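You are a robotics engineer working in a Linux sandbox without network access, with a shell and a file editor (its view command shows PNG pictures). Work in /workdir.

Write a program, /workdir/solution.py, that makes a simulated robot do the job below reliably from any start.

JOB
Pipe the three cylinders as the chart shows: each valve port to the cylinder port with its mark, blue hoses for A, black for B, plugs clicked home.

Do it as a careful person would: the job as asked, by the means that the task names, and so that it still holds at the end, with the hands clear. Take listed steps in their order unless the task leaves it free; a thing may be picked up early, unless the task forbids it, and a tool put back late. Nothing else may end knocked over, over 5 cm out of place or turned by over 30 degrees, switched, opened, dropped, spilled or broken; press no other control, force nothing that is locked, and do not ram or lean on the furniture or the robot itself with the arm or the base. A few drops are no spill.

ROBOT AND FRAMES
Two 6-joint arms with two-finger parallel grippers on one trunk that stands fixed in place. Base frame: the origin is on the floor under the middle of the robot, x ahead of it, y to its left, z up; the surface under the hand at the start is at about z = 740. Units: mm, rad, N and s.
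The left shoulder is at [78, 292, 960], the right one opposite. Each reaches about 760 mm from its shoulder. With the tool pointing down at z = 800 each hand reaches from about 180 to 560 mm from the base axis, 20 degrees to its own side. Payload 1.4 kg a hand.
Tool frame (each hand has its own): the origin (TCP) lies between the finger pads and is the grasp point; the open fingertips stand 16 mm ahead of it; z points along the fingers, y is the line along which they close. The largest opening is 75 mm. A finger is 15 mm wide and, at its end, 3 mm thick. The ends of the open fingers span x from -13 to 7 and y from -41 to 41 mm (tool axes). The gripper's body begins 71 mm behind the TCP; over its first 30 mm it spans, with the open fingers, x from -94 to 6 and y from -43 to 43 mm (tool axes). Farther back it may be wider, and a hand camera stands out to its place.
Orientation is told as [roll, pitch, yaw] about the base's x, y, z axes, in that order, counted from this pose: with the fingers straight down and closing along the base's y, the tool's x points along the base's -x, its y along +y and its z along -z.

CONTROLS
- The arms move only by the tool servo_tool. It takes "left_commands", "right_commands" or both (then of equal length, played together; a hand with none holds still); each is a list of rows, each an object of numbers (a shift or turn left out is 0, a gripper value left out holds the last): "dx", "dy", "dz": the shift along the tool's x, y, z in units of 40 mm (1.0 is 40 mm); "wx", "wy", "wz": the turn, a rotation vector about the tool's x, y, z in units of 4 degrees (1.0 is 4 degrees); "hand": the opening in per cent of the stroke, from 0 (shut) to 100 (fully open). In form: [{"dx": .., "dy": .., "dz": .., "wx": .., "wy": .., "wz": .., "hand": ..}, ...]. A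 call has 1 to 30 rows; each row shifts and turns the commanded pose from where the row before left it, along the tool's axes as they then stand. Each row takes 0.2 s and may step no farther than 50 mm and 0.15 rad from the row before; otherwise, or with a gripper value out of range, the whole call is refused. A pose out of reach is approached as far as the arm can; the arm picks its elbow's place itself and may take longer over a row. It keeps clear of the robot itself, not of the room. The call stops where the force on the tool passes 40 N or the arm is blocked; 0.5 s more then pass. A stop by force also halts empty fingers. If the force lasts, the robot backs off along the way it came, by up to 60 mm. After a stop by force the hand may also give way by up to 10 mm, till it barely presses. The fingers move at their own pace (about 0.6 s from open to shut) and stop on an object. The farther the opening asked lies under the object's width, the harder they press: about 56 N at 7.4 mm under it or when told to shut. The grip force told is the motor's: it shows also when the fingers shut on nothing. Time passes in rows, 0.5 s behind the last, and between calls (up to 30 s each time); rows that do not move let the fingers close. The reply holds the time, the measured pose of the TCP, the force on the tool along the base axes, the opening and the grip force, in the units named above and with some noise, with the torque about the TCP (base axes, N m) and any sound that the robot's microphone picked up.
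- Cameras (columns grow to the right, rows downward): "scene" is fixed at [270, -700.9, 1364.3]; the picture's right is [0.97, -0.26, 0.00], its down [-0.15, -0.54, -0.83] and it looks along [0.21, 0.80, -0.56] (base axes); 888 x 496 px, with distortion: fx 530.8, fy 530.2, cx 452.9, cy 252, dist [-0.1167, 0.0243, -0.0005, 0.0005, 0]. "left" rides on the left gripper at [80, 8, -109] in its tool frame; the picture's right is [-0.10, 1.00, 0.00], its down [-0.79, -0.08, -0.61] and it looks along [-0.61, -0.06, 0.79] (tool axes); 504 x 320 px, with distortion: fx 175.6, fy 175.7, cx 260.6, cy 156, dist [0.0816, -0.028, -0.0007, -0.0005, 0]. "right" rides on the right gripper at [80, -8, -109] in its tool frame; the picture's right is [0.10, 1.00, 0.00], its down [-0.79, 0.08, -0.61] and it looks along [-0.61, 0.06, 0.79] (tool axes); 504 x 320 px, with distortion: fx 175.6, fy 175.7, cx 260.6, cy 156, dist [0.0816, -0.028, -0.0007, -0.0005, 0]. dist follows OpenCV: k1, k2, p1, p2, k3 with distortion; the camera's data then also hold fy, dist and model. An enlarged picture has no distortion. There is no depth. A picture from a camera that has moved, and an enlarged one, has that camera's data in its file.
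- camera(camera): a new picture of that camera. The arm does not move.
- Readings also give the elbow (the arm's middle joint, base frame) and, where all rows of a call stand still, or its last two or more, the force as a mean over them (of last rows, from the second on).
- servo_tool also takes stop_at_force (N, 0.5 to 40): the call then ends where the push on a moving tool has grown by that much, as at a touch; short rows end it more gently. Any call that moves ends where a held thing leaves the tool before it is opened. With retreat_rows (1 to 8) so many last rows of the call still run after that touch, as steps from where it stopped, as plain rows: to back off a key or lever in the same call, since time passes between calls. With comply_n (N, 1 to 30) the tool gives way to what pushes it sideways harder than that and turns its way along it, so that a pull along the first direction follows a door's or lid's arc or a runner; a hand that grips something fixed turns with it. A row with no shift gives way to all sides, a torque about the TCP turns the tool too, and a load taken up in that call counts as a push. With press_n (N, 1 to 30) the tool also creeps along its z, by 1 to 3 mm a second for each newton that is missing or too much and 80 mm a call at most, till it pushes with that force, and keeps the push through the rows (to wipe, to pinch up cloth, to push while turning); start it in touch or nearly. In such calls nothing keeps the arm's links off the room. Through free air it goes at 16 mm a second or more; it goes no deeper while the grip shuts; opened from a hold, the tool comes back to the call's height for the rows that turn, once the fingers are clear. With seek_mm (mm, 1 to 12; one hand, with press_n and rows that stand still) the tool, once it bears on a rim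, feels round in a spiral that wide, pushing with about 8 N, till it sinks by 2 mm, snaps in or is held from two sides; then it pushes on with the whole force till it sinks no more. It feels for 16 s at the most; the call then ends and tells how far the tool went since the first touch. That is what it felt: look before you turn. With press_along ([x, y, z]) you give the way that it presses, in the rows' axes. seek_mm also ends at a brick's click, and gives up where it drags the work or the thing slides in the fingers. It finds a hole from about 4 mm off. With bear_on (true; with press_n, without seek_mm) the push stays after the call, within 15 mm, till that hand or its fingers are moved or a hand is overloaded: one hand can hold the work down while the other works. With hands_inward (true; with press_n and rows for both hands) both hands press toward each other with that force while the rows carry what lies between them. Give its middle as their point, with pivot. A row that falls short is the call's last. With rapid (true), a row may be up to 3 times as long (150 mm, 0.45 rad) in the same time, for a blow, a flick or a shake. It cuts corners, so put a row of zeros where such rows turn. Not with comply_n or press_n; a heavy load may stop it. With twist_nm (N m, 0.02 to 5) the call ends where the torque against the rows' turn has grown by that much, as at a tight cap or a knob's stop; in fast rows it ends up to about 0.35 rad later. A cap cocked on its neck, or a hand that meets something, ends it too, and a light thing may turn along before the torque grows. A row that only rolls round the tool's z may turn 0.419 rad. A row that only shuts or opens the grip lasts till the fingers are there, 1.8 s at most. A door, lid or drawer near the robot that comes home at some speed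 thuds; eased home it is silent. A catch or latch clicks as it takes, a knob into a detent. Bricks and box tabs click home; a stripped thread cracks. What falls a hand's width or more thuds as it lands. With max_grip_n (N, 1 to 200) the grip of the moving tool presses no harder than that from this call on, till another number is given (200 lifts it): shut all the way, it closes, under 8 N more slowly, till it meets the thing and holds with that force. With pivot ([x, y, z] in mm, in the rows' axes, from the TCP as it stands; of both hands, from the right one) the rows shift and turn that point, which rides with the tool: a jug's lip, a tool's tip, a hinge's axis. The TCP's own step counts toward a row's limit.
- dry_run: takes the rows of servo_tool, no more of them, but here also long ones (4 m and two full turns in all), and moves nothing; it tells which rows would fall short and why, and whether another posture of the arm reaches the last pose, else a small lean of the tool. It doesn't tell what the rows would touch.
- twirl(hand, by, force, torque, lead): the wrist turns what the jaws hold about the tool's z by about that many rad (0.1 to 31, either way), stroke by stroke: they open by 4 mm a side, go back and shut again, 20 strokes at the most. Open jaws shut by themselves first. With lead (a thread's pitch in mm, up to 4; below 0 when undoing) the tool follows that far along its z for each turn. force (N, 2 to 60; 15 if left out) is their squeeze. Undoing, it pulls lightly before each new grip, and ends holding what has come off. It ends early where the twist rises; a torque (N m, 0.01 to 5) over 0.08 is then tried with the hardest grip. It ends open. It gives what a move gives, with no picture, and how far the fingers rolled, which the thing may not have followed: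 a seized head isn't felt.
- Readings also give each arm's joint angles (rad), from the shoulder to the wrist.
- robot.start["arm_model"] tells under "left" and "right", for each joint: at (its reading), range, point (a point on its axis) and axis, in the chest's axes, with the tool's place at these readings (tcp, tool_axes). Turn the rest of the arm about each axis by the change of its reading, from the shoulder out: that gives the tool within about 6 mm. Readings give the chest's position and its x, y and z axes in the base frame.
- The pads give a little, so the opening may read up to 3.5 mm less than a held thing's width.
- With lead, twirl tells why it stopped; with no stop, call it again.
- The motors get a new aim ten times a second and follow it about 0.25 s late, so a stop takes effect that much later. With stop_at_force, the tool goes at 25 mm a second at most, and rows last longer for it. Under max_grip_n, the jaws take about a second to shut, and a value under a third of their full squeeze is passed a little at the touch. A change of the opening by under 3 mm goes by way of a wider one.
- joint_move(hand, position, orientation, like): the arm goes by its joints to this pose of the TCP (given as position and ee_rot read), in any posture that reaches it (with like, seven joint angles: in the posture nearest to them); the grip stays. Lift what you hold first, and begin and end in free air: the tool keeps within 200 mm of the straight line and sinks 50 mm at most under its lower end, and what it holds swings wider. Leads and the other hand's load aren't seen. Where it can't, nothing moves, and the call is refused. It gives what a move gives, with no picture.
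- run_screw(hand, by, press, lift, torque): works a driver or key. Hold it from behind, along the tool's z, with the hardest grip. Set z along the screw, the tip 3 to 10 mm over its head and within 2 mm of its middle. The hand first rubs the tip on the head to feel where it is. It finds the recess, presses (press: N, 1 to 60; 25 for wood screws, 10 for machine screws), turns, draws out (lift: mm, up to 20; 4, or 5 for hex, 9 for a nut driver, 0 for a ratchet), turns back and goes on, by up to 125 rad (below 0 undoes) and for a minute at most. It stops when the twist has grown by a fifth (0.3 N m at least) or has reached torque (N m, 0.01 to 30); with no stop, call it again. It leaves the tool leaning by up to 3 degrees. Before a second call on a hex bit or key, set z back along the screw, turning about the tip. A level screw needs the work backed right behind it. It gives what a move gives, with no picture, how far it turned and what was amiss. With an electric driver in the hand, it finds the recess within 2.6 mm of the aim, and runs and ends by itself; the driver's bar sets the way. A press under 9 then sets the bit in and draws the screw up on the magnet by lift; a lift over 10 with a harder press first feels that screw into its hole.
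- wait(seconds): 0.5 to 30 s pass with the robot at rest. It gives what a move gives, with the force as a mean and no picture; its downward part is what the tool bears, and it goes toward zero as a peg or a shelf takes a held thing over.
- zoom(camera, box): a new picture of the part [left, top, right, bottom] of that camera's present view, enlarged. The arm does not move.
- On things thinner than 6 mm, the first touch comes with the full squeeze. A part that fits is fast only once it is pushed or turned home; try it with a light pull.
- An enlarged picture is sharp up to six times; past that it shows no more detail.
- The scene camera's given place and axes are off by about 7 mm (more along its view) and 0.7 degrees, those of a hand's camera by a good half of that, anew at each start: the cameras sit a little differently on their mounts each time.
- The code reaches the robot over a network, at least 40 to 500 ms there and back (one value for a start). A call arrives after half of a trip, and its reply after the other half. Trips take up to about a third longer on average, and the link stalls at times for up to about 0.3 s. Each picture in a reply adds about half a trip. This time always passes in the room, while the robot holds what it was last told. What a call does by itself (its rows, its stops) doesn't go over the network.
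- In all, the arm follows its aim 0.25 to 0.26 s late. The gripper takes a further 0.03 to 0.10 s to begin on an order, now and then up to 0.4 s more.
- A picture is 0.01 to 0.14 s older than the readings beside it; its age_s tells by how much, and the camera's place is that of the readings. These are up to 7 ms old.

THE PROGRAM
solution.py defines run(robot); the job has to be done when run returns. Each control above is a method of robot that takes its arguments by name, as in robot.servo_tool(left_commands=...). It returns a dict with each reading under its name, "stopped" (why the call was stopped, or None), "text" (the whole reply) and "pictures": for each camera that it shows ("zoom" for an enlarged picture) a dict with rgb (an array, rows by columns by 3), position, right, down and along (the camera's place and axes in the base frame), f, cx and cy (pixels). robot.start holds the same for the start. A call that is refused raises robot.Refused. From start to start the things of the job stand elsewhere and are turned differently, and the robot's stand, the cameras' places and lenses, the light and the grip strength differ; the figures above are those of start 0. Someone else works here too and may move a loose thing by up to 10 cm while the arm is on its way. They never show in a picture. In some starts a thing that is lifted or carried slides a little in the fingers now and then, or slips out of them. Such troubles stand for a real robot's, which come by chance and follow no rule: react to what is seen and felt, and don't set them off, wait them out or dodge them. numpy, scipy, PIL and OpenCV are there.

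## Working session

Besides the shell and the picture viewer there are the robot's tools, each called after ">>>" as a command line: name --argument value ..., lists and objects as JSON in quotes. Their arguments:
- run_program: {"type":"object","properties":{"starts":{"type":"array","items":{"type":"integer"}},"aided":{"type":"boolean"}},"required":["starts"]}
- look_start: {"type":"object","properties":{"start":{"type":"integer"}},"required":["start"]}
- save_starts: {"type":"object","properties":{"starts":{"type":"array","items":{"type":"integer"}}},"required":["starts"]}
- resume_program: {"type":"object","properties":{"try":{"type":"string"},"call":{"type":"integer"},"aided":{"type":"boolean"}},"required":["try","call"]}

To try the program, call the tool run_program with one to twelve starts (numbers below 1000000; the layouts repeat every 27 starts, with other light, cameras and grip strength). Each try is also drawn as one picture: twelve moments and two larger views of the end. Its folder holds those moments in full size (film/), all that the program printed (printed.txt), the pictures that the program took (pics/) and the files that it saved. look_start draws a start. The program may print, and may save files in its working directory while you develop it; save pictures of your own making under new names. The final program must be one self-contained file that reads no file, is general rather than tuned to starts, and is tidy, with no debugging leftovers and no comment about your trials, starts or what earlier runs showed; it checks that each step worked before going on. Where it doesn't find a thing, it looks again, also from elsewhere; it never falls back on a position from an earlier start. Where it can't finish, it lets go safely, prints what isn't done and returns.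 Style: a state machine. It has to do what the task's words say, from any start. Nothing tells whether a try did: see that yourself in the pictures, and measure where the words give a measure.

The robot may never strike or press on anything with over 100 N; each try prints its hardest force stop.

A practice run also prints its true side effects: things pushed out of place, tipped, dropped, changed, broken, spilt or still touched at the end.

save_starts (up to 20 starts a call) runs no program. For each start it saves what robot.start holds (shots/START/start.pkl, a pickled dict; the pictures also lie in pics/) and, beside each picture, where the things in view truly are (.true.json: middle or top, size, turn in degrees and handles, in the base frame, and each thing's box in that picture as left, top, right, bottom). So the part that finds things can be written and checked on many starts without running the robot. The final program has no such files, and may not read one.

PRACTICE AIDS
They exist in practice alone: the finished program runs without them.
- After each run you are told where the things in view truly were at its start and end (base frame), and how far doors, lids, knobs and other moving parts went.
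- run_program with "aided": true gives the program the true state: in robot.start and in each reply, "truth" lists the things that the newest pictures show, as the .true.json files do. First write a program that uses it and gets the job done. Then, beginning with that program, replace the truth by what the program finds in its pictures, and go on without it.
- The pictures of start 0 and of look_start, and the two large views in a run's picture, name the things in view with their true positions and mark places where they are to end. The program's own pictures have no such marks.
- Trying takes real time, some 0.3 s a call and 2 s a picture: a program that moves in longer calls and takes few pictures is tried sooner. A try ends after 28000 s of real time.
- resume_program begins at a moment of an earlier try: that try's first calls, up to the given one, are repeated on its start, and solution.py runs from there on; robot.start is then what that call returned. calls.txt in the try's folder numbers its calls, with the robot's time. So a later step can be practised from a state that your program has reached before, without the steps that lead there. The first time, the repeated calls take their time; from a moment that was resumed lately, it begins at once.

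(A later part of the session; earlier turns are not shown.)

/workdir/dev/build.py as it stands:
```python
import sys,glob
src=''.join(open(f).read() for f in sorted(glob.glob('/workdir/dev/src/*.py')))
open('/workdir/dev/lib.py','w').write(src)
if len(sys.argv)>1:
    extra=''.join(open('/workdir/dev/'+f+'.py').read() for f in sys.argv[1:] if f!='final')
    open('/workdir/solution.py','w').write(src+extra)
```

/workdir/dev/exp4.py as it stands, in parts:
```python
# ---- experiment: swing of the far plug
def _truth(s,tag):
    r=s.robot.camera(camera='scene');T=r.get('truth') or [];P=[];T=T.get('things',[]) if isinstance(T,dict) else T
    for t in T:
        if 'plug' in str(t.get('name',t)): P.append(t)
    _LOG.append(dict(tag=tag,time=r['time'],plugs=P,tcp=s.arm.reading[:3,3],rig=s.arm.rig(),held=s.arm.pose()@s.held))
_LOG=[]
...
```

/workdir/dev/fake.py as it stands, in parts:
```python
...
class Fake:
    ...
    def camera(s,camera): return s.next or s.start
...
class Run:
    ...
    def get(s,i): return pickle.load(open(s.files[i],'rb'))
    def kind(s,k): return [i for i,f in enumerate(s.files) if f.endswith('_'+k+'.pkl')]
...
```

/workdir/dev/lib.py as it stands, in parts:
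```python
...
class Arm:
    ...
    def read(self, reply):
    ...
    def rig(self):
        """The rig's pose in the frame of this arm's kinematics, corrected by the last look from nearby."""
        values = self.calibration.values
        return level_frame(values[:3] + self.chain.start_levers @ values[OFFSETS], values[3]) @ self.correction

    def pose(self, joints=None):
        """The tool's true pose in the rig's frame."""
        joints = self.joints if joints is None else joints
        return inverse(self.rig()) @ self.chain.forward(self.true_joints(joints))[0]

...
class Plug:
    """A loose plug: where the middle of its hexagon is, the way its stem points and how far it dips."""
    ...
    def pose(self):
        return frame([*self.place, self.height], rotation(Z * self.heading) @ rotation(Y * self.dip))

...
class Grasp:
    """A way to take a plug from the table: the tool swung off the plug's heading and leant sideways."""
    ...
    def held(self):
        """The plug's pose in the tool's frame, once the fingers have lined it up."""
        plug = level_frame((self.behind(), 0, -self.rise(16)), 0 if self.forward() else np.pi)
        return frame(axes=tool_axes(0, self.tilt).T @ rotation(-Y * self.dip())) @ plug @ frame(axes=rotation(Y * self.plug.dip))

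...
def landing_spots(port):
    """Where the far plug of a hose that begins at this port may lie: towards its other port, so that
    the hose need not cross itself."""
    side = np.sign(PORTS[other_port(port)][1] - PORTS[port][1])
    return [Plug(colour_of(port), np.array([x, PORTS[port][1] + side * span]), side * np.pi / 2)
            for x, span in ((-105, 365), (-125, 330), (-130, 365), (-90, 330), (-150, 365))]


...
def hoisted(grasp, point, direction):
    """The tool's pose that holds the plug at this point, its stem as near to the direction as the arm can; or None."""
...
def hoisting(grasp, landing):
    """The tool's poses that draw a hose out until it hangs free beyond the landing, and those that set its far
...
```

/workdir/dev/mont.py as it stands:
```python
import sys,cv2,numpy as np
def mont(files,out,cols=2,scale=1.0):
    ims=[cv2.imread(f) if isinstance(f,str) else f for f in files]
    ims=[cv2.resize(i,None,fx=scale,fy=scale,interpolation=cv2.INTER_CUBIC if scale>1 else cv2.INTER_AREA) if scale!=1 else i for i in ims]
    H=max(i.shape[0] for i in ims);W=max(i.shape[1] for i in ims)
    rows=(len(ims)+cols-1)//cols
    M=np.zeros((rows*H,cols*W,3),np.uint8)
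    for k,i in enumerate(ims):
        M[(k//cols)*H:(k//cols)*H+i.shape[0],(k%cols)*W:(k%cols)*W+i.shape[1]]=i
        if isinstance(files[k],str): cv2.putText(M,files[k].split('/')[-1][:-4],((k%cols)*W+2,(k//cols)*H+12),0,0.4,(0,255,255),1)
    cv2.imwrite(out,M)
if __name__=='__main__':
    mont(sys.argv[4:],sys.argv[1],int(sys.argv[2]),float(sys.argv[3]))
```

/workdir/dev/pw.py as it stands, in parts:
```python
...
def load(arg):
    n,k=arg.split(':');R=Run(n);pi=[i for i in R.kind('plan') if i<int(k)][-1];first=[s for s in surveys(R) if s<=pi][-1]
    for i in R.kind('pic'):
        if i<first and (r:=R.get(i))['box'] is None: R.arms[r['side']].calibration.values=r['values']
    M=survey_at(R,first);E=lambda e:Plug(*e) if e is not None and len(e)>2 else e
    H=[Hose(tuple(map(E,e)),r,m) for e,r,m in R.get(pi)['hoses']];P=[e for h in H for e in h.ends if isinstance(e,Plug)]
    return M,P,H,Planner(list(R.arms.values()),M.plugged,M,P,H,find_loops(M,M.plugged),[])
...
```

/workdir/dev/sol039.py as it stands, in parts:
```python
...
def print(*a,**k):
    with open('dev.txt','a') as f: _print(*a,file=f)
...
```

>>> run_program --starts '[57,64,48,43,50,45,58,54]' --aided true

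```text
start 57: the program ran to its end; ended at 150 s after 73 calls; force stops 0; side effects: pp blue hose3 b is still touched; picture: runs/040_start57/film.png
truly, at the start (base frame, mm): blue air hose middle [242.0, -48.0, 743.0]; blue hose plug middle [244.0, 181.0, 748.0], turned 0.0 degrees; blue hose plug middle [240.0, -276.0, 748.0], turned 180.0 degrees; black air hose middle [299.0, -5.0, 744.0]; black hose plug middle [332.0, 208.0, 748.0], turned -28.0 degrees; black hose plug middle [378.0, -207.0, 749.0], turned -140.0 degrees; blue air hose middle [320.0, -92.0, 743.0]; blue hose plug middle [335.0, 132.0, 748.0], turned 11.0 degrees; blue hose plug middle [295.0, -316.0, 748.0], turned -174.0 degrees; black air hose middle [396.0, 62.0, 743.0]; black hose plug middle [430.0, 288.0, 748.0], turned -9.0 degrees; black hose plug middle [361.0, -164.0, 748.0], turned 172.0 degrees; blue air hose middle [426.0, -160.0, 743.0]; blue hose plug middle [443.0, 67.0, 748.0], turned -6.0 degrees; blue hose plug middle [412.0, -389.0, 748.0], turned 176.0 degrees; black air hose middle [425.0, -22.0, 743.0]
truly, at the end (base frame, mm): blue air hose middle [242.0, -48.0, 743.0]; blue hose plug middle [244.0, 181.0, 748.0], turned 0.0 degrees; blue hose plug middle [240.0, -276.0, 748.0], turned 180.0 degrees; black air hose middle [299.0, -5.0, 744.0]; black hose plug middle [332.0, 208.0, 748.0], turned -28.0 degrees; black hose plug middle [378.0, -207.0, 749.0], turned -140.0 degrees; blue hose plug middle [335.0, 132.0, 748.0], turned 11.0 degrees; black air hose middle [396.0, 62.0, 743.0]; black hose plug middle [430.0, 288.0, 748.0], turned -9.0 degrees; black hose plug middle [361.0, -164.0, 748.0], turned 172.0 degrees; blue air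 hose middle [359.0, -584.0, 1033.0]; blue hose plug middle [358.0, -585.0, 804.0], turned 47.0 degrees; blue hose plug middle [359.0, -585.0, 1262.0], turned -133.0 degrees; black air hose middle [426.0, -22.0, 743.0]; black hose plug middle [441.0, 206.0, 748.0], turned -4.0 degrees; black hose plug middle [407.0, -250.0, 748.0], turned 173.0 degrees
Traceback (most recent call last):
  File "solution.py", line 2105, in run
    try: J.run()
         ~~~~~^^
  File "solution.py", line 1590, in run
    state = state()
  File "solution.py", line 2130, in _hoist
    for _ in range(3): _truth(s,'top')
                       ~~~~~~^^^^^^^^^
  File "solution.py", line 2115, in _truth
    _LOG.append(dict(tag=tag,time=r['time'],plugs=P,tcp=s.arm.reading[:3,3],rig=s.arm.rig(),held=s.arm.pose()@s.held))
                                  ~^^^^^^^^
KeyError: 'time'

0 plugged

start 64: the program ran to its end; ended at 146 s after 69 calls; force stops 0; side effects: pp black hose3 b is still touched; picture: runs/040_start64/film.png
truly, at the start (base frame, mm): blue air hose middle [301.0, -185.0, 744.0]; blue hose plug middle [256.0, 29.0, 748.0], turned -7.0 degrees; blue hose plug middle [354.0, -400.0, 748.0], turned 177.0 degrees; black air hose middle [272.0, -64.0, 743.0]; black hose plug middle [285.0, 164.0, 748.0], turned -3.0 degrees; black hose plug middle [254.0, -291.0, 748.0], turned 176.0 degrees; blue air hose middle [317.0, -89.0, 744.0]; blue hose plug middle [341.0, 138.0, 748.0], turned -6.0 degrees; blue hose plug middle [295.0, -316.0, 748.0], turned 176.0 degrees; black air hose middle [373.0, 74.0, 743.0]; black hose plug middle [380.0, 302.0, 748.0], turned -2.0 degrees; black hose plug middle [366.0, -154.0, 748.0], turned 178.0 degrees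; blue air hose middle [383.0, -68.0, 743.0]; blue hose plug middle [386.0, 160.0, 748.0], turned -2.0 degrees; blue hose plug middle [381.0, -297.0, 748.0], turned 180.0 degrees; black air hose middle [430.0, 48.0, 743.0]
truly, at the end (base frame, mm): blue air hose middle [301.0, -185.0, 744.0]; blue hose plug middle [256.0, 29.0, 748.0], turned -7.0 degrees; blue hose plug middle [354.0, -400.0, 748.0], turned 177.0 degrees; black air hose middle [272.0, -64.0, 743.0]; black hose plug middle [285.0, 164.0, 748.0], turned -3.0 degrees; black hose plug middle [254.0, -291.0, 748.0], turned 176.0 degrees; blue air hose middle [317.0, -89.0, 744.0]; blue hose plug middle [341.0, 138.0, 748.0], turned -6.0 degrees; blue hose plug middle [295.0, -316.0, 748.0], turned 176.0 degrees; black air hose middle [373.0, 74.0, 743.0]; black hose plug middle [380.0, 302.0, 748.0], turned -2.0 degrees; black hose plug middle [366.0, -154.0, 748.0], turned 178.0 degrees; blue air hose middle [383.0, -70.0, 743.0]; blue hose plug middle [386.0, 159.0, 748.0], turned -2.0 degrees; blue hose plug middle [380.0, -298.0, 748.0], turned 178.0 degrees; black air hose middle [337.0, -634.0, 986.0]
Traceback (most recent call last):
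  File "solution.py", line 2105, in run
    try: J.run()
         ~~~~~^^
  File "solution.py", line 1590, in run
    state = state()
  File "solution.py", line 2130, in _hoist
    for _ in range(3): _truth(s,'top')
                       ~~~~~~^^^^^^^^^
  File "solution.py", line 2115, in _truth
    _LOG.append(dict(tag=tag,time=r['time'],plugs=P,tcp=s.arm.reading[:3,3],rig=s.arm.rig(),held=s.arm.pose()@s.held))
                                  ~^^^^^^^^
KeyError: 'time'

0 plugged

start 48: the program ran to its end; ended at 144 s after 72 calls; force stops 0; side effects: pp black hose3 b is still touched; picture: runs/040_start48/film.png
truly, at the start (base frame, mm): blue air hose middle [252.0, -175.0, 743.0]; blue hose plug middle [255.0, 53.0, 748.0], turned -1.0 degrees; blue hose plug middle [249.0, -404.0, 748.0], turned 179.0 degrees; black air hose middle [306.0, -23.0, 743.0]; black hose plug middle [311.0, 206.0, 748.0], turned -1.0 degrees; black hose plug middle [301.0, -251.0, 748.0], turned 179.0 degrees; blue air hose middle [329.0, -221.0, 743.0]; blue hose plug middle [336.0, 7.0, 748.0], turned 1.0 degrees; blue hose plug middle [318.0, -450.0, 748.0], turned 177.0 degrees; black air hose middle [374.0, -117.0, 743.0]; black hose plug middle [388.0, 111.0, 748.0], turned -4.0 degrees; black hose plug middle [362.0, -345.0, 748.0], turned 176.0 degrees; blue air hose middle [383.0, -191.0, 744.0]; blue hose plug middle [366.0, 37.0, 748.0], turned 9.0 degrees; blue hose plug middle [387.0, -420.0, 748.0], turned -180.0 degrees; black air hose middle [435.0, -110.0, 743.0]
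truly, at the end (base frame, mm): blue air hose middle [252.0, -175.0, 743.0]; blue hose plug middle [255.0, 53.0, 748.0], turned -1.0 degrees; blue hose plug middle [249.0, -404.0, 748.0], turned 179.0 degrees; black air hose middle [306.0, -23.0, 743.0]; black hose plug middle [311.0, 206.0, 748.0], turned -1.0 degrees; black hose plug middle [301.0, -251.0, 748.0], turned 179.0 degrees; blue air hose middle [329.0, -221.0, 743.0]; blue hose plug middle [336.0, 7.0, 748.0], turned 1.0 degrees; blue hose plug middle [318.0, -450.0, 748.0], turned 177.0 degrees; black air hose middle [374.0, -117.0, 743.0]; black hose plug middle [388.0, 111.0, 748.0], turned -4.0 degrees; black hose plug middle [362.0, -345.0, 748.0], turned 176.0 degrees; blue air hose middle [382.0, -192.0, 744.0]; blue hose plug middle [366.0, 36.0, 748.0], turned 8.0 degrees; blue hose plug middle [386.0, -420.0, 748.0], turned -180.0 degrees; black air hose middle [351.0, -730.0, 1022.0]
Traceback (most recent call last):
  File "solution.py", line 2105, in run
    try: J.run()
         ~~~~~^^
  File "solution.py", line 1590, in run
    state = state()
  File "solution.py", line 2130, in _hoist
    for _ in range(3): _truth(s,'top')
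                       ~~~~~~^^^^^^^^^
  File "solution.py", line 2115, in _truth
    _LOG.append(dict(tag=tag,time=r['time'],plugs=P,tcp=s.arm.reading[:3,3],rig=s.arm.rig(),held=s.arm.pose()@s.held))
                                  ~^^^^^^^^
KeyError: 'time'

0 plugged

start 43: the program ran to its end; ended at 151 s after 72 calls; force stops 0; side effects: pp black hose2 a is still touched; picture: runs/040_start43/film.png
truly, at the start (base frame, mm): blue air hose middle [364.0, -255.0, 744.0]; blue hose plug middle [298.0, -37.0, 748.0], turned 18.0 degrees; blue hose plug middle [417.0, -477.0, 748.0], turned -162.0 degrees; black air hose middle [330.0, -12.0, 743.0]; black hose plug middle [305.0, 213.0, 748.0], turned 13.0 degrees; black hose plug middle [338.0, -237.0, 748.0], turned -166.0 degrees; blue air hose middle [394.0, -165.0, 743.0]; blue hose plug middle [383.0, 62.0, 748.0], turned 3.0 degrees; blue hose plug middle [432.0, -389.0, 748.0], turned -163.0 degrees; black air hose middle [419.0, -64.0, 743.0]; black hose plug middle [420.0, 164.0, 748.0], turned -2.0 degrees; black hose plug middle [441.0, -291.0, 749.0], turned -170.0 degrees; blue air hose middle [445.0, -170.0, 743.0]; blue hose plug middle [439.0, 59.0, 748.0], turned 1.0 degrees; blue hose plug middle [452.0, -398.0, 748.0], turned -177.0 degrees; black air hose middle [485.0, -97.0, 743.0]
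truly, at the end (base frame, mm): blue air hose middle [364.0, -255.0, 744.0]; blue hose plug middle [298.0, -37.0, 748.0], turned 18.0 degrees; blue hose plug middle [417.0, -477.0, 748.0], turned -162.0 degrees; black air hose middle [330.0, -12.0, 743.0]; black hose plug middle [305.0, 213.0, 748.0], turned 13.0 degrees; black hose plug middle [338.0, -237.0, 748.0], turned -166.0 degrees; blue air hose middle [395.0, -165.0, 743.0]; blue hose plug middle [382.0, 63.0, 748.0], turned 3.0 degrees; blue hose plug middle [432.0, -389.0, 748.0], turned -163.0 degrees; black air hose middle [410.0, 432.0, 1021.0]; black hose plug middle [420.0, 432.0, 1250.0], turned -72.0 degrees; black hose plug middle [403.0, 434.0, 792.0], turned 108.0 degrees; blue air hose middle [445.0, -170.0, 743.0]; blue hose plug middle [439.0, 59.0, 748.0], turned 1.0 degrees; blue hose plug middle [452.0, -398.0, 748.0], turned -177.0 degrees; black air hose middle [485.0, -97.0, 743.0]
Traceback (most recent call last):
  File "solution.py", line 2105, in run
    try: J.run()
         ~~~~~^^
  File "solution.py", line 1590, in run
    state = state()
  File "solution.py", line 2130, in _hoist
    for _ in range(3): _truth(s,'top')
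                       ~~~~~~^^^^^^^^^
  File "solution.py", line 2115, in _truth
    _LOG.append(dict(tag=tag,time=r['time'],plugs=P,tcp=s.arm.reading[:3,3],rig=s.arm.rig(),held=s.arm.pose()@s.held))
                                  ~^^^^^^^^
KeyError: 'time'

0 plugged

start 50: the program ran to its end; ended at 146 s after 72 calls; force stops 0; side effects: pp blue hose3 b is still touched; picture: runs/040_start50/film.png
truly, at the start (base frame, mm): blue air hose middle [271.0, -53.0, 743.0]; blue hose plug middle [263.0, 176.0, 748.0], turned 2.0 degrees; blue hose plug middle [280.0, -281.0, 748.0], turned -178.0 degrees; black air hose middle [292.0, 51.0, 743.0]; black hose plug middle [287.0, 279.0, 748.0], turned 1.0 degrees; black hose plug middle [296.0, -178.0, 748.0], turned -179.0 degrees; blue air hose middle [339.0, -47.0, 743.0]; blue hose plug middle [333.0, 181.0, 748.0], turned 2.0 degrees; blue hose plug middle [350.0, -274.0, 748.0], turned -169.0 degrees; black air hose middle [357.0, 22.0, 743.0]; black hose plug middle [350.0, 250.0, 748.0], turned 0.0 degrees; black hose plug middle [392.0, -202.0, 748.0], turned -162.0 degrees; blue air hose middle [408.0, -85.0, 744.0]; blue hose plug middle [433.0, 140.0, 748.0], turned -16.0 degrees; blue hose plug middle [414.0, -313.0, 748.0], turned -179.0 degrees; black air hose middle [409.0, 0.0, 743.0]
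truly, at the end (base frame, mm): blue air hose middle [271.0, -53.0, 743.0]; blue hose plug middle [263.0, 176.0, 748.0], turned 2.0 degrees; blue hose plug middle [280.0, -281.0, 748.0], turned -178.0 degrees; black air hose middle [292.0, 51.0, 743.0]; black hose plug middle [287.0, 279.0, 748.0], turned 1.0 degrees; black hose plug middle [296.0, -178.0, 748.0], turned -179.0 degrees; blue air hose middle [339.0, -47.0, 743.0]; blue hose plug middle [333.0, 181.0, 748.0], turned 2.0 degrees; blue hose plug middle [350.0, -274.0, 748.0], turned -169.0 degrees; black air hose middle [357.0, 22.0, 743.0]; black hose plug middle [350.0, 250.0, 748.0], turned 0.0 degrees; black hose plug middle [392.0, -202.0, 748.0], turned -163.0 degrees; blue air hose middle [364.0, -538.0, 1032.0]; blue hose plug middle [373.0, -543.0, 803.0], turned 54.0 degrees; blue hose plug middle [360.0, -535.0, 1261.0], turned -126.0 degrees; black air hose middle [404.0, -2.0, 743.0]
Traceback (most recent call last):
  File "solution.py", line 2105, in run
    try: J.run()
         ~~~~~^^
  File "solution.py", line 1590, in run
    state = state()
  File "solution.py", line 2130, in _hoist
    for _ in range(3): _truth(s,'top')
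                       ~~~~~~^^^^^^^^^
  File "solution.py", line 2115, in _truth
    _LOG.append(dict(tag=tag,time=r['time'],plugs=P,tcp=s.arm.reading[:3,3],rig=s.arm.rig(),held=s.arm.pose()@s.held))
                                  ~^^^^^^^^
KeyError: 'time'

0 plugged

start 45: the program ran to its end; ended at 115 s after 69 calls; force stops 0; side effects: pp blue hose3 b is still touched; picture: runs/040_start45/film.png
truly, at the start (base frame, mm): blue air hose middle [330.0, -66.0, 743.0]; blue hose plug middle [326.0, 163.0, 748.0], turned 4.0 degrees; blue hose plug middle [332.0, -294.0, 748.0], turned -179.0 degrees; black air hose middle [325.0, 90.0, 743.0]; black hose plug middle [359.0, 316.0, 748.0], turned -9.0 degrees; black hose plug middle [291.0, -136.0, 748.0], turned 171.0 degrees; blue air hose middle [384.0, -59.0, 743.0]; blue hose plug middle [392.0, 169.0, 748.0], turned -2.0 degrees; blue hose plug middle [376.0, -288.0, 748.0], turned 178.0 degrees; black air hose middle [422.0, 106.0, 743.0]; black hose plug middle [443.0, 334.0, 748.0], turned -5.0 degrees; black hose plug middle [402.0, -121.0, 748.0], turned 175.0 degrees; blue air hose middle [436.0, -114.0, 743.0]; blue hose plug middle [432.0, 114.0, 748.0], turned 1.0 degrees; blue hose plug middle [440.0, -343.0, 748.0], turned -179.0 degrees; black air hose middle [491.0, 17.0, 743.0]
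truly, at the end (base frame, mm): blue air hose middle [330.0, -66.0, 743.0]; blue hose plug middle [326.0, 163.0, 748.0], turned 4.0 degrees; blue hose plug middle [332.0, -294.0, 748.0], turned -179.0 degrees; black air hose middle [325.0, 90.0, 743.0]; black hose plug middle [359.0, 316.0, 748.0], turned -9.0 degrees; black hose plug middle [291.0, -136.0, 748.0], turned 171.0 degrees; blue air hose middle [384.0, -59.0, 743.0]; blue hose plug middle [392.0, 169.0, 748.0], turned -2.0 degrees; blue hose plug middle [376.0, -288.0, 748.0], turned 178.0 degrees; black air hose middle [422.0, 106.0, 743.0]; black hose plug middle [443.0, 334.0, 748.0], turned -5.0 degrees; black hose plug middle [402.0, -121.0, 748.0], turned 175.0 degrees; blue air hose middle [420.0, -530.0, 1021.0]; blue hose plug middle [426.0, -523.0, 793.0], turned 57.0 degrees; blue hose plug middle [417.0, -538.0, 1250.0], turned -122.0 degrees; black air hose middle [491.0, 17.0, 743.0]
Traceback (most recent call last):
  File "solution.py", line 2105, in run
    try: J.run()
         ~~~~~^^
  File "solution.py", line 1590, in run
    state = state()
  File "solution.py", line 2130, in _hoist
    for _ in range(3): _truth(s,'top')
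                       ~~~~~~^^^^^^^^^
  File "solution.py", line 2115, in _truth
    _LOG.append(dict(tag=tag,time=r['time'],plugs=P,tcp=s.arm.reading[:3,3],rig=s.arm.rig(),held=s.arm.pose()@s.held))
                                  ~^^^^^^^^
KeyError: 'time'

0 plugged

start 58: the program ran to its end; ended at 117 s after 68 calls; force stops 0; side effects: pp blue hose2 b is still touched; picture: runs/040_start58/film.png
truly, at the start (base frame, mm): blue air hose middle [254.0, -239.0, 743.0]; blue hose plug middle [247.0, -11.0, 748.0], turned 2.0 degrees; blue hose plug middle [260.0, -468.0, 748.0], turned -178.0 degrees; black air hose middle [283.0, -55.0, 743.0]; black hose plug middle [319.0, 170.0, 748.0], turned -9.0 degrees; black hose plug middle [230.0, -277.0, 748.0], turned 159.0 degrees; blue air hose middle [431.0, -264.0, 743.0]; blue hose plug middle [439.0, -36.0, 748.0], turned -2.0 degrees; blue hose plug middle [423.0, -492.0, 748.0], turned 178.0 degrees; black air hose middle [360.0, -108.0, 744.0]; black hose plug middle [373.0, 111.0, 748.0], turned -23.0 degrees; black hose plug middle [362.0, -328.0, 748.0], turned 161.0 degrees; blue air hose middle [359.0, -201.0, 743.0]; blue hose plug middle [385.0, 23.0, 748.0], turned 7.0 degrees; blue hose plug middle [334.0, -427.0, 748.0], turned 178.0 degrees; black air hose middle [424.0, -50.0, 743.0]
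truly, at the end (base frame, mm): blue air hose middle [254.0, -239.0, 743.0]; blue hose plug middle [247.0, -11.0, 748.0], turned 2.0 degrees; blue hose plug middle [260.0, -468.0, 748.0], turned -178.0 degrees; black air hose middle [283.0, -55.0, 743.0]; black hose plug middle [319.0, 170.0, 748.0], turned -9.0 degrees; black hose plug middle [230.0, -277.0, 748.0], turned 159.0 degrees; blue air hose middle [360.0, -703.0, 1025.0]; blue hose plug middle [358.0, -726.0, 797.0], turned 28.0 degrees; blue hose plug middle [363.0, -688.0, 1253.0], turned -152.0 degrees; black air hose middle [360.0, -108.0, 744.0]; black hose plug middle [373.0, 111.0, 748.0], turned -23.0 degrees; black hose plug middle [362.0, -328.0, 748.0], turned 161.0 degrees; blue air hose middle [359.0, -201.0, 743.0]; blue hose plug middle [385.0, 23.0, 748.0], turned 7.0 degrees; blue hose plug middle [334.0, -427.0, 748.0], turned 178.0 degrees; black air hose middle [425.0, -52.0, 743.0]
Traceback (most recent call last):
  File "solution.py", line 2105, in run
    try: J.run()
         ~~~~~^^
  File "solution.py", line 1590, in run
    state = state()
  File "solution.py", line 2130, in _hoist
    for _ in range(3): _truth(s,'top')
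                       ~~~~~~^^^^^^^^^
  File "solution.py", line 2115, in _truth
    _LOG.append(dict(tag=tag,time=r['time'],plugs=P,tcp=s.arm.reading[:3,3],rig=s.arm.rig(),held=s.arm.pose()@s.held))
                                  ~^^^^^^^^
KeyError: 'time'

0 plugged

start 54: the program ran to its end; ended at 123 s after 68 calls; force stops 0; side effects: pp black hose3 b is still touched; picture: runs/040_start54/film.png
truly, at the start (base frame, mm): blue air hose middle [307.0, 34.0, 743.0]; blue hose plug middle [314.0, 262.0, 748.0], turned -2.0 degrees; blue hose plug middle [299.0, -195.0, 748.0], turned 178.0 degrees; black air hose middle [342.0, 159.0, 743.0]; black hose plug middle [354.0, 387.0, 748.0], turned 0.0 degrees; black hose plug middle [287.0, -59.0, 748.0], turned 155.0 degrees; blue air hose middle [361.0, 1.0, 743.0]; blue hose plug middle [374.0, 230.0, 748.0], turned -4.0 degrees; blue hose plug middle [345.0, -227.0, 748.0], turned 176.0 degrees; black air hose middle [420.0, 103.0, 743.0]; black hose plug middle [434.0, 331.0, 748.0], turned -4.0 degrees; black hose plug middle [406.0, -125.0, 748.0], turned 176.0 degrees; blue air hose middle [430.0, -23.0, 743.0]; blue hose plug middle [443.0, 205.0, 748.0], turned -3.0 degrees; blue hose plug middle [417.0, -251.0, 748.0], turned 177.0 degrees; black air hose middle [470.0, 67.0, 743.0]
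truly, at the end (base frame, mm): blue air hose middle [307.0, 34.0, 743.0]; blue hose plug middle [314.0, 262.0, 748.0], turned -2.0 degrees; blue hose plug middle [299.0, -195.0, 748.0], turned 178.0 degrees; black air hose middle [342.0, 159.0, 743.0]; black hose plug middle [354.0, 387.0, 748.0], turned 0.0 degrees; black hose plug middle [287.0, -59.0, 748.0], turned 155.0 degrees; blue air hose middle [361.0, 1.0, 743.0]; blue hose plug middle [374.0, 230.0, 748.0], turned -4.0 degrees; blue hose plug middle [345.0, -227.0, 748.0], turned 176.0 degrees; black air hose middle [420.0, 103.0, 743.0]; black hose plug middle [434.0, 331.0, 748.0], turned -4.0 degrees; black hose plug middle [406.0, -125.0, 748.0], turned 176.0 degrees; blue air hose middle [429.0, -24.0, 743.0]; blue hose plug middle [443.0, 205.0, 748.0], turned -3.0 degrees; blue hose plug middle [416.0, -252.0, 748.0], turned 176.0 degrees; black air hose middle [400.0, -519.0, 992.0]
Traceback (most recent call last):
  File "solution.py", line 2105, in run
    try: J.run()
         ~~~~~^^
  File "solution.py", line 1590, in run
    state = state()
  File "solution.py", line 2130, in _hoist
    for _ in range(3): _truth(s,'top')
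                       ~~~~~~^^^^^^^^^
  File "solution.py", line 2115, in _truth
    _LOG.append(dict(tag=tag,time=r['time'],plugs=P,tcp=s.arm.reading[:3,3],rig=s.arm.rig(),held=s.arm.pose()@s.held))
                                  ~^^^^^^^^
KeyError: 'time'

0 plugged
```

```bash
cd /workdir/dev && python3 - <<'E'
s=open('exp4.py').read()
i=s.index('def _truth');j=s.index('_LOG=[]')
s=s[:i]+'''def _truth(s,tag):
    r=s.robot.camera(camera=s.arm.side)
    _LOG.append(dict(tag=tag,truth=r.get('truth'),tcp=s.arm.reading[:3,3],rig=s.arm.rig(),held=s.arm.pose()@s.held))
'''+s[j:]
s=s.replace("for _ in range(3): _truth(s,'top')","for _ in range(4): _truth(s,'top')")
open('exp4.py','w').write(s)
E
python3 build.py hooks exp4; cd ..; python3 -c "import solution"
cd dev; python3 - <<'E'
from fake import *
R=Run('040_start57');i=R.kind('pic')[-1];t=R.get(i)['truth'];print(type(t),str(t)[:600])
# offline check of the reset poses
for side in(1,-1):
    arm=R.arms['left' if side>0 else 'right']
    for i in R.kind('pic'):
        r=R.get(i)
        if r['side']==arm.side and r['box'] is None: arm.calibration.values=r['values']
    landing=landing_spots(('valve','1A' if side>0 else '3A'))[0];ok=0;rnd=np.random.default_rng(0)
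    for _ in range(10):
        x,y=rnd.uniform(-170,-80),side*rnd.uniform(200,300);g=Grasp(arm,Plug(landing.colour,np.array([x,y]),side*np.pi/2))
        mid=np.array([x,y-side*380,0]);ps=[hoisted(g,mid+z*Z+side*d*Y,dd) for d,z,dd in((0,420,Z),(0,500,Z),(0,425,Z),(200,400,Z+side*Y*.5),(330,250,Z*.5+side*Y),(380,100,side*Y))]
        print([int(p is not None) for p in ps],bool(hoisting(g,landing)),end=' ')
    print()
E
```

```text
<class 'list'> [{'name': 'blue air hose', 'centre': [242.0, -48.0, 743.0], 'corners': [[243.0, 157.0, 748.0], [241.0, -253.0, 748.0], [241.0, -253.0, 748.0], [243.0, 157.0, 748.0]], 'top_z': 748.0}, {'name': 'blue hose plug', 'centre': [244.0, 181.0, 748.0], 'size': [17.0, 15.0, 49.0], 'yaw': 0.0, 'tilt': 90, 'foot_top_z': [740.0, 755.0]}, {'name': 'blue hose plug', 'centre': [240.0, -276.0, 748.0], 'size': [17.0, 15.0, 49.0], 'yaw': 180.0, 'tilt': 90, 'foot_top_z': [740.0, 755.0]}, {'name': 'black air hose', 'centre': [299.0, -5.0, 744.0], 'corners': [[320.0, 188.0, 748.0], [363.0, -190.0, 752.0], [363.0, -
[1, 1, 1, 1, 1, 1] True [1, 1, 1, 1, 1, 1] True [1, 1, 1, 1, 1, 1] True [1, 1, 1, 1, 1, 1] True [1, 1, 1, 1, 1, 1] True [1, 1, 1, 1, 1, 1] True [1, 1, 1, 1, 1, 1] True [1, 1, 1, 1, 1, 1] True [1, 1, 1, 1, 1, 1] True [1, 1, 1, 1, 1, 1] True 
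[1, 1, 1, 1, 1, 1] True [1, 1, 1, 1, 1, 1] True [1, 1, 1, 1, 1, 1] True [1, 1, 1, 1, 1, 1] True [1, 1, 1, 1, 1, 1] True [1, 1, 1, 1, 1, 1] True [1, 1, 1, 1, 1, 1] True [1, 1, 1, 1, 1, 1] True [1, 1, 1, 1, 1, 1] True [1, 1, 1, 1, 1, 1] True 
```

>>> run_program --starts '[57,50,45,58,43,51]' --aided true

```text
start 57: the program ran to its end; ended at 751 s after 311 calls; force stops 0; side effects: pp blue hose3 b is still touched; picture: runs/041_start57/film.png
truly, at the start (base frame, mm): blue air hose middle [242.0, -48.0, 743.0]; blue hose plug middle [244.0, 181.0, 748.0], turned 0.0 degrees; blue hose plug middle [240.0, -276.0, 748.0], turned 180.0 degrees; black air hose middle [299.0, -5.0, 744.0]; black hose plug middle [332.0, 208.0, 748.0], turned -28.0 degrees; black hose plug middle [378.0, -207.0, 749.0], turned -140.0 degrees; blue air hose middle [320.0, -92.0, 743.0]; blue hose plug middle [335.0, 132.0, 748.0], turned 11.0 degrees; blue hose plug middle [295.0, -316.0, 748.0], turned -174.0 degrees; black air hose middle [396.0, 62.0, 743.0]; black hose plug middle [430.0, 288.0, 748.0], turned -9.0 degrees; black hose plug middle [361.0, -164.0, 748.0], turned 172.0 degrees; blue air hose middle [426.0, -160.0, 743.0]; blue hose plug middle [443.0, 67.0, 748.0], turned -6.0 degrees; blue hose plug middle [412.0, -389.0, 748.0], turned 176.0 degrees; black air hose middle [425.0, -22.0, 743.0]
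truly, at the end (base frame, mm): blue air hose middle [242.0, -48.0, 743.0]; blue hose plug middle [244.0, 181.0, 748.0], turned 0.0 degrees; blue hose plug middle [240.0, -276.0, 748.0], turned 180.0 degrees; black air hose middle [334.0, -50.0, 744.0]; black hose plug middle [325.0, 178.0, 748.0], turned -1.0 degrees; black hose plug middle [350.0, -278.0, 748.0], turned -175.0 degrees; blue air hose middle [322.0, -94.0, 743.0]; blue hose plug middle [346.0, 132.0, 748.0], turned 1.0 degrees; black air hose middle [395.0, 58.0, 743.0]; black hose plug middle [430.0, 284.0, 748.0], turned -9.0 degrees; black hose plug middle [365.0, -168.0, 748.0], turned 177.0 degrees; blue air hose middle [352.0, -248.0, 757.0]; blue hose plug middle [373.0, -460.0, 748.0], turned -179.0 degrees; blue hose plug middle [413.0, -108.0, 791.0], turned -90.0 degrees; black air hose middle [425.0, -22.0, 743.0]; black hose plug middle [441.0, 206.0, 748.0], turned -4.0 degrees
0 plugged

start 50: the program ran to its end; ended at 713 s after 315 calls; force stops 0; side effects: pp blue hose3 b is still touched; picture: runs/041_start50/film.png
truly, at the start (base frame, mm): blue air hose middle [271.0, -53.0, 743.0]; blue hose plug middle [263.0, 176.0, 748.0], turned 2.0 degrees; blue hose plug middle [280.0, -281.0, 748.0], turned -178.0 degrees; black air hose middle [292.0, 51.0, 743.0]; black hose plug middle [287.0, 279.0, 748.0], turned 1.0 degrees; black hose plug middle [296.0, -178.0, 748.0], turned -179.0 degrees; blue air hose middle [339.0, -47.0, 743.0]; blue hose plug middle [333.0, 181.0, 748.0], turned 2.0 degrees; blue hose plug middle [350.0, -274.0, 748.0], turned -169.0 degrees; black air hose middle [357.0, 22.0, 743.0]; black hose plug middle [350.0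, 250.0, 748.0], turned 0.0 degrees; black hose plug middle [392.0, -202.0, 748.0], turned -162.0 degrees; blue air hose middle [408.0, -85.0, 744.0]; blue hose plug middle [433.0, 140.0, 748.0], turned -16.0 degrees; blue hose plug middle [414.0, -313.0, 748.0], turned -179.0 degrees; black air hose middle [409.0, 0.0, 743.0]
truly, at the end (base frame, mm): blue air hose middle [271.0, -53.0, 743.0]; blue hose plug middle [263.0, 176.0, 748.0], turned 2.0 degrees; blue hose plug middle [280.0, -281.0, 748.0], turned -178.0 degrees; black air hose middle [292.0, 51.0, 743.0]; black hose plug middle [287.0, 279.0, 748.0], turned 1.0 degrees; black hose plug middle [296.0, -178.0, 748.0], turned -179.0 degrees; blue air hose middle [338.0, -49.0, 743.0]; blue hose plug middle [333.0, 180.0, 748.0], turned 1.0 degrees; blue hose plug middle [344.0, -277.0, 748.0], turned -180.0 degrees; black air hose middle [365.0, 8.0, 743.0]; black hose plug middle [350.0, 236.0, 748.0], turned 4.0 degrees; black hose plug middle [375.0, -220.0, 748.0], turned 179.0 degrees; blue air hose middle [347.0, -200.0, 754.0]; blue hose plug middle [360.0, -412.0, 748.0], turned 170.0 degrees; blue hose plug middle [412.0, -57.0, 791.0], turned -89.0 degrees; black air hose middle [406.0, -2.0, 743.0]
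0 plugged

start 45: the program ran to its end; ended at 652 s after 309 calls; force stops 0; side effects: pp blue hose3 b is still touched; picture: runs/041_start45/film.png
truly, at the start (base frame, mm): blue air hose middle [330.0, -66.0, 743.0]; blue hose plug middle [326.0, 163.0, 748.0], turned 4.0 degrees; blue hose plug middle [332.0, -294.0, 748.0], turned -179.0 degrees; black air hose middle [325.0, 90.0, 743.0]; black hose plug middle [359.0, 316.0, 748.0], turned -9.0 degrees; black hose plug middle [291.0, -136.0, 748.0], turned 171.0 degrees; blue air hose middle [384.0, -59.0, 743.0]; blue hose plug middle [392.0, 169.0, 748.0], turned -2.0 degrees; blue hose plug middle [376.0, -288.0, 748.0], turned 178.0 degrees; black air hose middle [422.0, 106.0, 743.0]; black hose plug middle [443.0, 334.0, 748.0], turned -5.0 degrees; black hose plug middle [402.0, -121.0, 748.0], turned 175.0 degrees; blue air hose middle [436.0, -114.0, 743.0]; blue hose plug middle [432.0, 114.0, 748.0], turned 1.0 degrees; blue hose plug middle [440.0, -343.0, 748.0], turned -179.0 degrees; black air hose middle [491.0, 17.0, 743.0]
truly, at the end (base frame, mm): blue air hose middle [330.0, -66.0, 743.0]; blue hose plug middle [326.0, 163.0, 748.0], turned 3.0 degrees; blue hose plug middle [332.0, -294.0, 748.0], turned -179.0 degrees; black air hose middle [325.0, 90.0, 743.0]; black hose plug middle [359.0, 316.0, 748.0], turned -9.0 degrees; black hose plug middle [291.0, -136.0, 748.0], turned 171.0 degrees; blue air hose middle [381.0, -65.0, 743.0]; blue hose plug middle [394.0, 163.0, 748.0], turned -4.0 degrees; blue hose plug middle [378.0, -293.0, 748.0], turned -178.0 degrees; black air hose middle [421.0, 98.0, 743.0]; black hose plug middle [442.0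, 325.0, 748.0], turned -5.0 degrees; black hose plug middle [405.0, -130.0, 748.0], turned -180.0 degrees; blue air hose middle [395.0, -208.0, 753.0]; blue hose plug middle [433.0, -424.0, 748.0], turned -178.0 degrees; blue hose plug middle [462.0, -55.0, 788.0], turned -90.0 degrees; black air hose middle [491.0, 17.0, 743.0]
0 plugged

start 58: the program ran to its end; ended at 650 s after 307 calls; force stops 0; side effects: pp blue hose2 b is still touched; picture: runs/041_start58/film.png
truly, at the start (base frame, mm): blue air hose middle [254.0, -239.0, 743.0]; blue hose plug middle [247.0, -11.0, 748.0], turned 2.0 degrees; blue hose plug middle [260.0, -468.0, 748.0], turned -178.0 degrees; black air hose middle [283.0, -55.0, 743.0]; black hose plug middle [319.0, 170.0, 748.0], turned -9.0 degrees; black hose plug middle [230.0, -277.0, 748.0], turned 159.0 degrees; blue air hose middle [431.0, -264.0, 743.0]; blue hose plug middle [439.0, -36.0, 748.0], turned -2.0 degrees; blue hose plug middle [423.0, -492.0, 748.0], turned 178.0 degrees; black air hose middle [360.0, -108.0, 744.0]; black hose plug middle [373.0, 111.0, 748.0], turned -23.0 degrees; black hose plug middle [362.0, -328.0, 748.0], turned 161.0 degrees; blue air hose middle [359.0, -201.0, 743.0]; blue hose plug middle [385.0, 23.0, 748.0], turned 7.0 degrees; blue hose plug middle [334.0, -427.0, 748.0], turned 178.0 degrees; black air hose middle [424.0, -50.0, 743.0]
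truly, at the end (base frame, mm): blue air hose middle [251.0, -239.0, 743.0]; blue hose plug middle [247.0, -11.0, 748.0], turned 2.0 degrees; blue hose plug middle [260.0, -468.0, 748.0], turned -178.0 degrees; black air hose middle [288.0, -58.0, 743.0]; black hose plug middle [319.0, 168.0, 748.0], turned -9.0 degrees; black hose plug middle [234.0, -277.0, 748.0], turned 153.0 degrees; blue air hose middle [343.0, -342.0, 753.0]; blue hose plug middle [376.0, -554.0, 748.0], turned -174.0 degrees; blue hose plug middle [414.0, -207.0, 789.0], turned -90.0 degrees; black air hose middle [369.0, -173.0, 744.0]; black hose plug middle [361.0, 55.0, 748.0], turned -1.0 degrees; black hose plug middle [373.0, -402.0, 748.0], turned 179.0 degrees; blue air hose middle [353.0, -202.0, 743.0]; blue hose plug middle [391.0, 24.0, 748.0], turned -9.0 degrees; blue hose plug middle [335.0, -429.0, 748.0], turned -178.0 degrees; black air hose middle [425.0, -53.0, 743.0]
0 plugged

start 43: the program ran to its end; ended at 759 s after 323 calls; force stops 0; side effects: pp black hose2 a is still touched; picture: runs/041_start43/film.png
truly, at the start (base frame, mm): blue air hose middle [364.0, -255.0, 744.0]; blue hose plug middle [298.0, -37.0, 748.0], turned 18.0 degrees; blue hose plug middle [417.0, -477.0, 748.0], turned -162.0 degrees; black air hose middle [330.0, -12.0, 743.0]; black hose plug middle [305.0, 213.0, 748.0], turned 13.0 degrees; black hose plug middle [338.0, -237.0, 748.0], turned -166.0 degrees; blue air hose middle [394.0, -165.0, 743.0]; blue hose plug middle [383.0, 62.0, 748.0], turned 3.0 degrees; blue hose plug middle [432.0, -389.0, 748.0], turned -163.0 degrees; black air hose middle [419.0, -64.0, 743.0]; black hose plug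 middle [420.0, 164.0, 748.0], turned -2.0 degrees; black hose plug middle [441.0, -291.0, 749.0], turned -170.0 degrees; blue air hose middle [445.0, -170.0, 743.0]; blue hose plug middle [439.0, 59.0, 748.0], turned 1.0 degrees; blue hose plug middle [452.0, -398.0, 748.0], turned -177.0 degrees; black air hose middle [485.0, -97.0, 743.0]
truly, at the end (base frame, mm): blue air hose middle [372.0, -247.0, 743.0]; blue hose plug middle [309.0, -29.0, 748.0], turned 30.0 degrees; blue hose plug middle [415.0, -471.0, 748.0], turned -168.0 degrees; black air hose middle [326.0, -9.0, 743.0]; black hose plug middle [305.0, 216.0, 748.0], turned 16.0 degrees; black hose plug middle [332.0, -235.0, 748.0], turned -170.0 degrees; blue air hose middle [395.0, -165.0, 743.0]; blue hose plug middle [383.0, 63.0, 748.0], turned 0.0 degrees; blue hose plug middle [432.0, -389.0, 748.0], turned -164.0 degrees; black air hose middle [379.0, 96.0, 753.0]; black hose plug middle [465.0, -42.0, 791.0], turned -91.0 degrees; black hose plug middle [417.0, 308.0, 748.0], turned -6.0 degrees; blue air hose middle [445.0, -167.0, 743.0]; blue hose plug middle [436.0, 61.0, 748.0], turned 6.0 degrees; blue hose plug middle [452.0, -396.0, 748.0], turned -178.0 degrees; black air hose middle [485.0, -97.0, 743.0]
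0 plugged

start 51: the program ran to its end; ended at 741 s after 315 calls; force stops 0; side effects: pp blue hose3 b is still touched; picture: runs/041_start51/film.png
truly, at the start (base frame, mm): blue air hose middle [273.0, -105.0, 743.0]; blue hose plug middle [267.0, 123.0, 748.0], turned 2.0 degrees; blue hose plug middle [279.0, -334.0, 748.0], turned -178.0 degrees; black air hose middle [320.0, -9.0, 743.0]; black hose plug middle [328.0, 219.0, 748.0], turned -2.0 degrees; black hose plug middle [311.0, -238.0, 748.0], turned 178.0 degrees; blue air hose middle [332.0, -135.0, 744.0]; blue hose plug middle [312.0, 93.0, 748.0], turned 5.0 degrees; blue hose plug middle [346.0, -363.0, 748.0], turned -177.0 degrees; black air hose middle [443.0, 85.0, 743.0]; black hose plug middle [443.0, 314.0, 748.0], turned 0.0 degrees; black hose plug middle [443.0, -143.0, 748.0], turned -180.0 degrees; blue air hose middle [411.0, -110.0, 744.0]; blue hose plug middle [398.0, 118.0, 748.0], turned 1.0 degrees; blue hose plug middle [409.0, -337.0, 748.0], turned -178.0 degrees; black air hose middle [399.0, -33.0, 743.0]
truly, at the end (base frame, mm): blue air hose middle [273.0, -105.0, 743.0]; blue hose plug middle [267.0, 123.0, 748.0], turned 2.0 degrees; blue hose plug middle [279.0, -334.0, 748.0], turned -178.0 degrees; black air hose middle [319.0, -9.0, 743.0]; black hose plug middle [328.0, 219.0, 748.0], turned -3.0 degrees; black hose plug middle [311.0, -238.0, 748.0], turned 178.0 degrees; blue air hose middle [331.0, -147.0, 743.0]; blue hose plug middle [314.0, 81.0, 748.0], turned 8.0 degrees; blue hose plug middle [338.0, -376.0, 748.0], turned 178.0 degrees; black air hose middle [443.0, 85.0, 743.0]; black hose plug middle [443.0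, 314.0, 748.0], turned 0.0 degrees; black hose plug middle [443.0, -143.0, 748.0], turned -180.0 degrees; blue air hose middle [366.0, -250.0, 756.0]; blue hose plug middle [380.0, -463.0, 748.0], turned 175.0 degrees; blue hose plug middle [410.0, -106.0, 789.0], turned -90.0 degrees; black air hose middle [399.0, -43.0, 743.0]
0 plugged
```

```bash
cd /workdir/dev && cat > t71.py <<'E'
import pickle,glob,numpy as np
np.set_printoptions(precision=0,suppress=True,linewidth=200)
rows={}
for d in sorted(glob.glob('/workdir/runs/041*')):
    L=pickle.load(open(d+'/swing.pkl','rb'));cur=None
    for e in L:
        if e['tag']=='begin': cur=dict(e,pts={},d=d[-2:]);rows.setdefault(e['var'],[]).append(cur);continue
        T=e['truth'];inv=np.linalg.inv(e['rig']);held=(e['rig']@e['held'])[:3,3];best=None
        P=[(k,t) for k,t in enumerate(T) if 'plug' in t['name']]
        k,t=min(P,key=lambda kt:np.linalg.norm(kt[1]['centre']-held)) if P else (None,None)
        far=None
        if t is not None and np.linalg.norm(t['centre']-held)<40:
            for j in (k-1,k+1):
                if 0<=j<len(T) and 'plug' in T[j]['name']: far=np.array(T[j]['centre'])
            if far is None:
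                h=T[k-1] if 'plug' not in T[k-1]['name'] else None
                if h and 'corners' in h:
                    c=np.array(h['corners']);far=np.r_[c[np.argmax(np.linalg.norm(c[:,:2]-held[:2],axis=1))][:2],np.nan]
            off=np.array(t['centre'])-held
        cur['pts'].setdefault(e['tag'],[]).append(None if far is None else (np.nan_to_num(far)-off)@inv[:3,:3].T+inv[:3,3])
for v in sorted(rows):
    print('var',v)
    for c in rows[v]:
        f=lambda p,o:'   ?   ' if p is None else '%4d,%4d'%(p[0]-o[0],(p[1]-o[1])*np.sign(o[1]))
        g=lambda k,o:' '.join(f(p,o) for p in c['pts'].get(k,[]))
        print(' ',c['d'],'top',g('top',c['top']),'| down',g('down',c['top']),'| arc',g('arc',c['landing']),'| al',g('align',c['landing']))
E
python3 t71.py
```

```text
var 0
  43 top   16,  11  -21,   6   22, -10   -2,  18 | down    1,   6 | arc  -29, -11 | al  -31, -13
  43 top    5,  -5  -15, -30   10,  35    2, -10 | down    6,   6 | arc   -7, -35 | al  -17, -38
  45 top    0,  83    2,  44    5,  -2    6, -57 | down  -16,  -2 | arc   22, -10 | al   21, -11
  45 top    7,  78    8,  64    8,  33    8,  -7 | down   -3,  10 | arc   22,   2 | al   22,   1
  50 top    1,   9   -8, -27   -5, -15    6,  26 | down   -4,   5 | arc   23, -17 | al   22, -20
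  50 top    4,   6   10, -57    0,  -4   -6,  63 | down    1,  25 | arc   35, -15 | al   36,  -6
  51 top    6, -48    6,  63   -5,   6    3, -57 | down   -7,  10 | arc   38,  -8 | al   38,  -6
  51 top   13,  -8   11, -64    3,  61    9,  20 | down   14, -32 | arc   36, -22 | al   37, -16
  57 top    0, -51    2,   4    6,  38   -2, -66 | down   -3,   3 | arc    4,  -7 | al    0, -10
  57 top    2, -15    3,  -4   -2,  34    6, -39 | down    0,  -1 | arc    3,   0 | al    1,  -1
  58 top   10, -48   16, -77   19, -88   18, -84 | down    2, -11 | arc   13, -20 | al   10, -24
  58 top  -15,  17  -16,   2  -12, -12   -6, -23 | down    1,   2 | arc    9,  -9 | al    7, -12
var 1
  43 top   -2,   2   -1,   0    0,   0    0,   0 | down   12,  27 | arc    0, -15 | al   -1, -18
  43 top   -8, -25    1,  27   -3,   3   -7, -19 | down   22,  35 | arc    0, -13 | al   -1, -15
  45 top    0,  -4    0,  -4    0,  -4    0,  -4 | down  -15, -22 | arc   11,  -2 | al   10,  -4
  45 top    0,  -2    0,  -2    0,  -2    0,  -1 | down  -16,  17 | arc   20, -16 | al   20, -14
  50 top    0,  -5    0,  -2    0,   0    0,  -1 | down    1,  18 | arc   26, -25 | al   24, -26
  50 top   -3,   3   -6,   5   -6,   4   -3,   3 | down   11,  20 | arc   13, -16 | al   12,   3
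  51 top   -1,   1   -2,   1   -2,   1   -2,   1 | down   22,  21 | arc   16, -17 | al   16,  -9
  51 top    4,  -6    5,   0    5,   3    5,   0 | down    8,  25 | arc   18, -19 | al   18, -10
  57 top    6, -14   -4,  15    2, -19    2,   3 | down  -17,  11 | arc    6,  -1 | al    3,  -4
  57 top  -10,  32    5, -11    0,  -5   -7,  26 | down    1,  20 | arc    5,  -7 | al    3,  -7
  58 top    0,   3    0,   4    0,   5    0,   5 | down  -10,  24 | arc   -9, -14 | al  -11, -16
  58 top    3, -21    2, -25    2, -25    3, -21 | down   21,  15 | arc   12,  -5 | al   10,  -8
var 2
  43 top   -3,  22    1,  -1  -12, -18   -2,  24 | down   -4, -13 | arc   -2,   6 | al   -5,   3
  43 top   -2, -40   -4,  14   -5,  16   -2, -37 | down    8,  29 | arc   -3, -16 | al   -4, -19
  45 top    0,   2    7, -12   13, -23   15, -29 | down   -5,  24 | arc   20,  -2 | al   19,  -2
  45 top    2,  -4    2, -17    3, -26    4, -28 | down   -3,  15 | arc   22,  -6 | al   22,  -6
  50 top  -14,  -2  -38, -28   17,   0   29,  18 | down  -19,   7 | arc   20, -23 | al   19, -25
  50 top   -2,  28   -7, -13   -3, -22    1,  21 | down    3,  21 | arc    6, -14 | al    4,  10
  51 top    5,  -8   19, -39  -23,  24   -6,  11 | down  -10, -13 | arc   16, -15 | al   16, -15
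  51 top   -3,   8    4,  -2    2,   0    0,   2 | down   16,  26 | arc   32, -17 | al   33, -14
  57 top   16,   8  -14, -20   19,   7   -3,  -7 | down  -23,  -5 | arc   -2,  -7 | al   -4,  -8
  57 top   -5, -12   -1,  -3    8,  22   -9, -26 | down  -18,  11 | arc   11, -11 | al    9, -12
  58 top   -5,  32    2,  21   12,   8   19,  -6 | down    7,  -3 | arc   -9, -77 | al  -10, -80
  58 top   12,  22    7,   7    2,  -6   -2, -20 | down   28,  13 | arc   10, -14 | al    8, -17
var 3
  43 top   -3,  17   -5,  21   -5, -37   -3,  21 | down    1,  10 | arc  -17,  -9 | al  -20, -14
  43 top    1, -17    1, -17    1, -17    1, -17 | down    9,  -2 | arc   -6, -14 | al   -7, -18
  45 top   -5, -27   -5, -27   -5, -27   -5, -27 | down   -2,  -9 | arc   14,  -2 | al   14,  -3
  45 top   13,   8   13,   8   13,   8   13,   8 | down    3,  20 | arc   21,   1 | al   21,   1
  50 top  -16, -14  -16, -14  -16, -14  -16, -14 | down   -6,  -2 | arc    0, -14 | al    0, -15
  50 top  -22,   3  -22,   3  -22,   3  -22,   3 | down  -15,  13 | arc   -1, -12 | al   -3, -10
  51 top  -27,  19  -27,  19  -27,  19  -27,  19 | down  -16,   7 | arc    1,  -7 | al    0,   2
  51 top    9, -17   10, -17   10, -17   10, -17 | down   16,   3 | arc   25, -15 | al   25, -11
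  57 top   -3,   8   -3,   8   -3,   8   -2,   8 | down   35,-188 | arc   14, -90 | al   12, -93
  57 top    1, -76    1, -76    1, -76    1, -76 | down    0, -64 | arc    6, -19 | al    4, -20
  58 top   11, -13   11, -13   11, -13   11, -13 | down   76,-120 | arc   79, -62 | al   76, -67
  58 top  -12, -41  -12, -41  -12, -41  -12, -41 | down   -7, -31 | arc  -27, -22 | al  -29, -20
```

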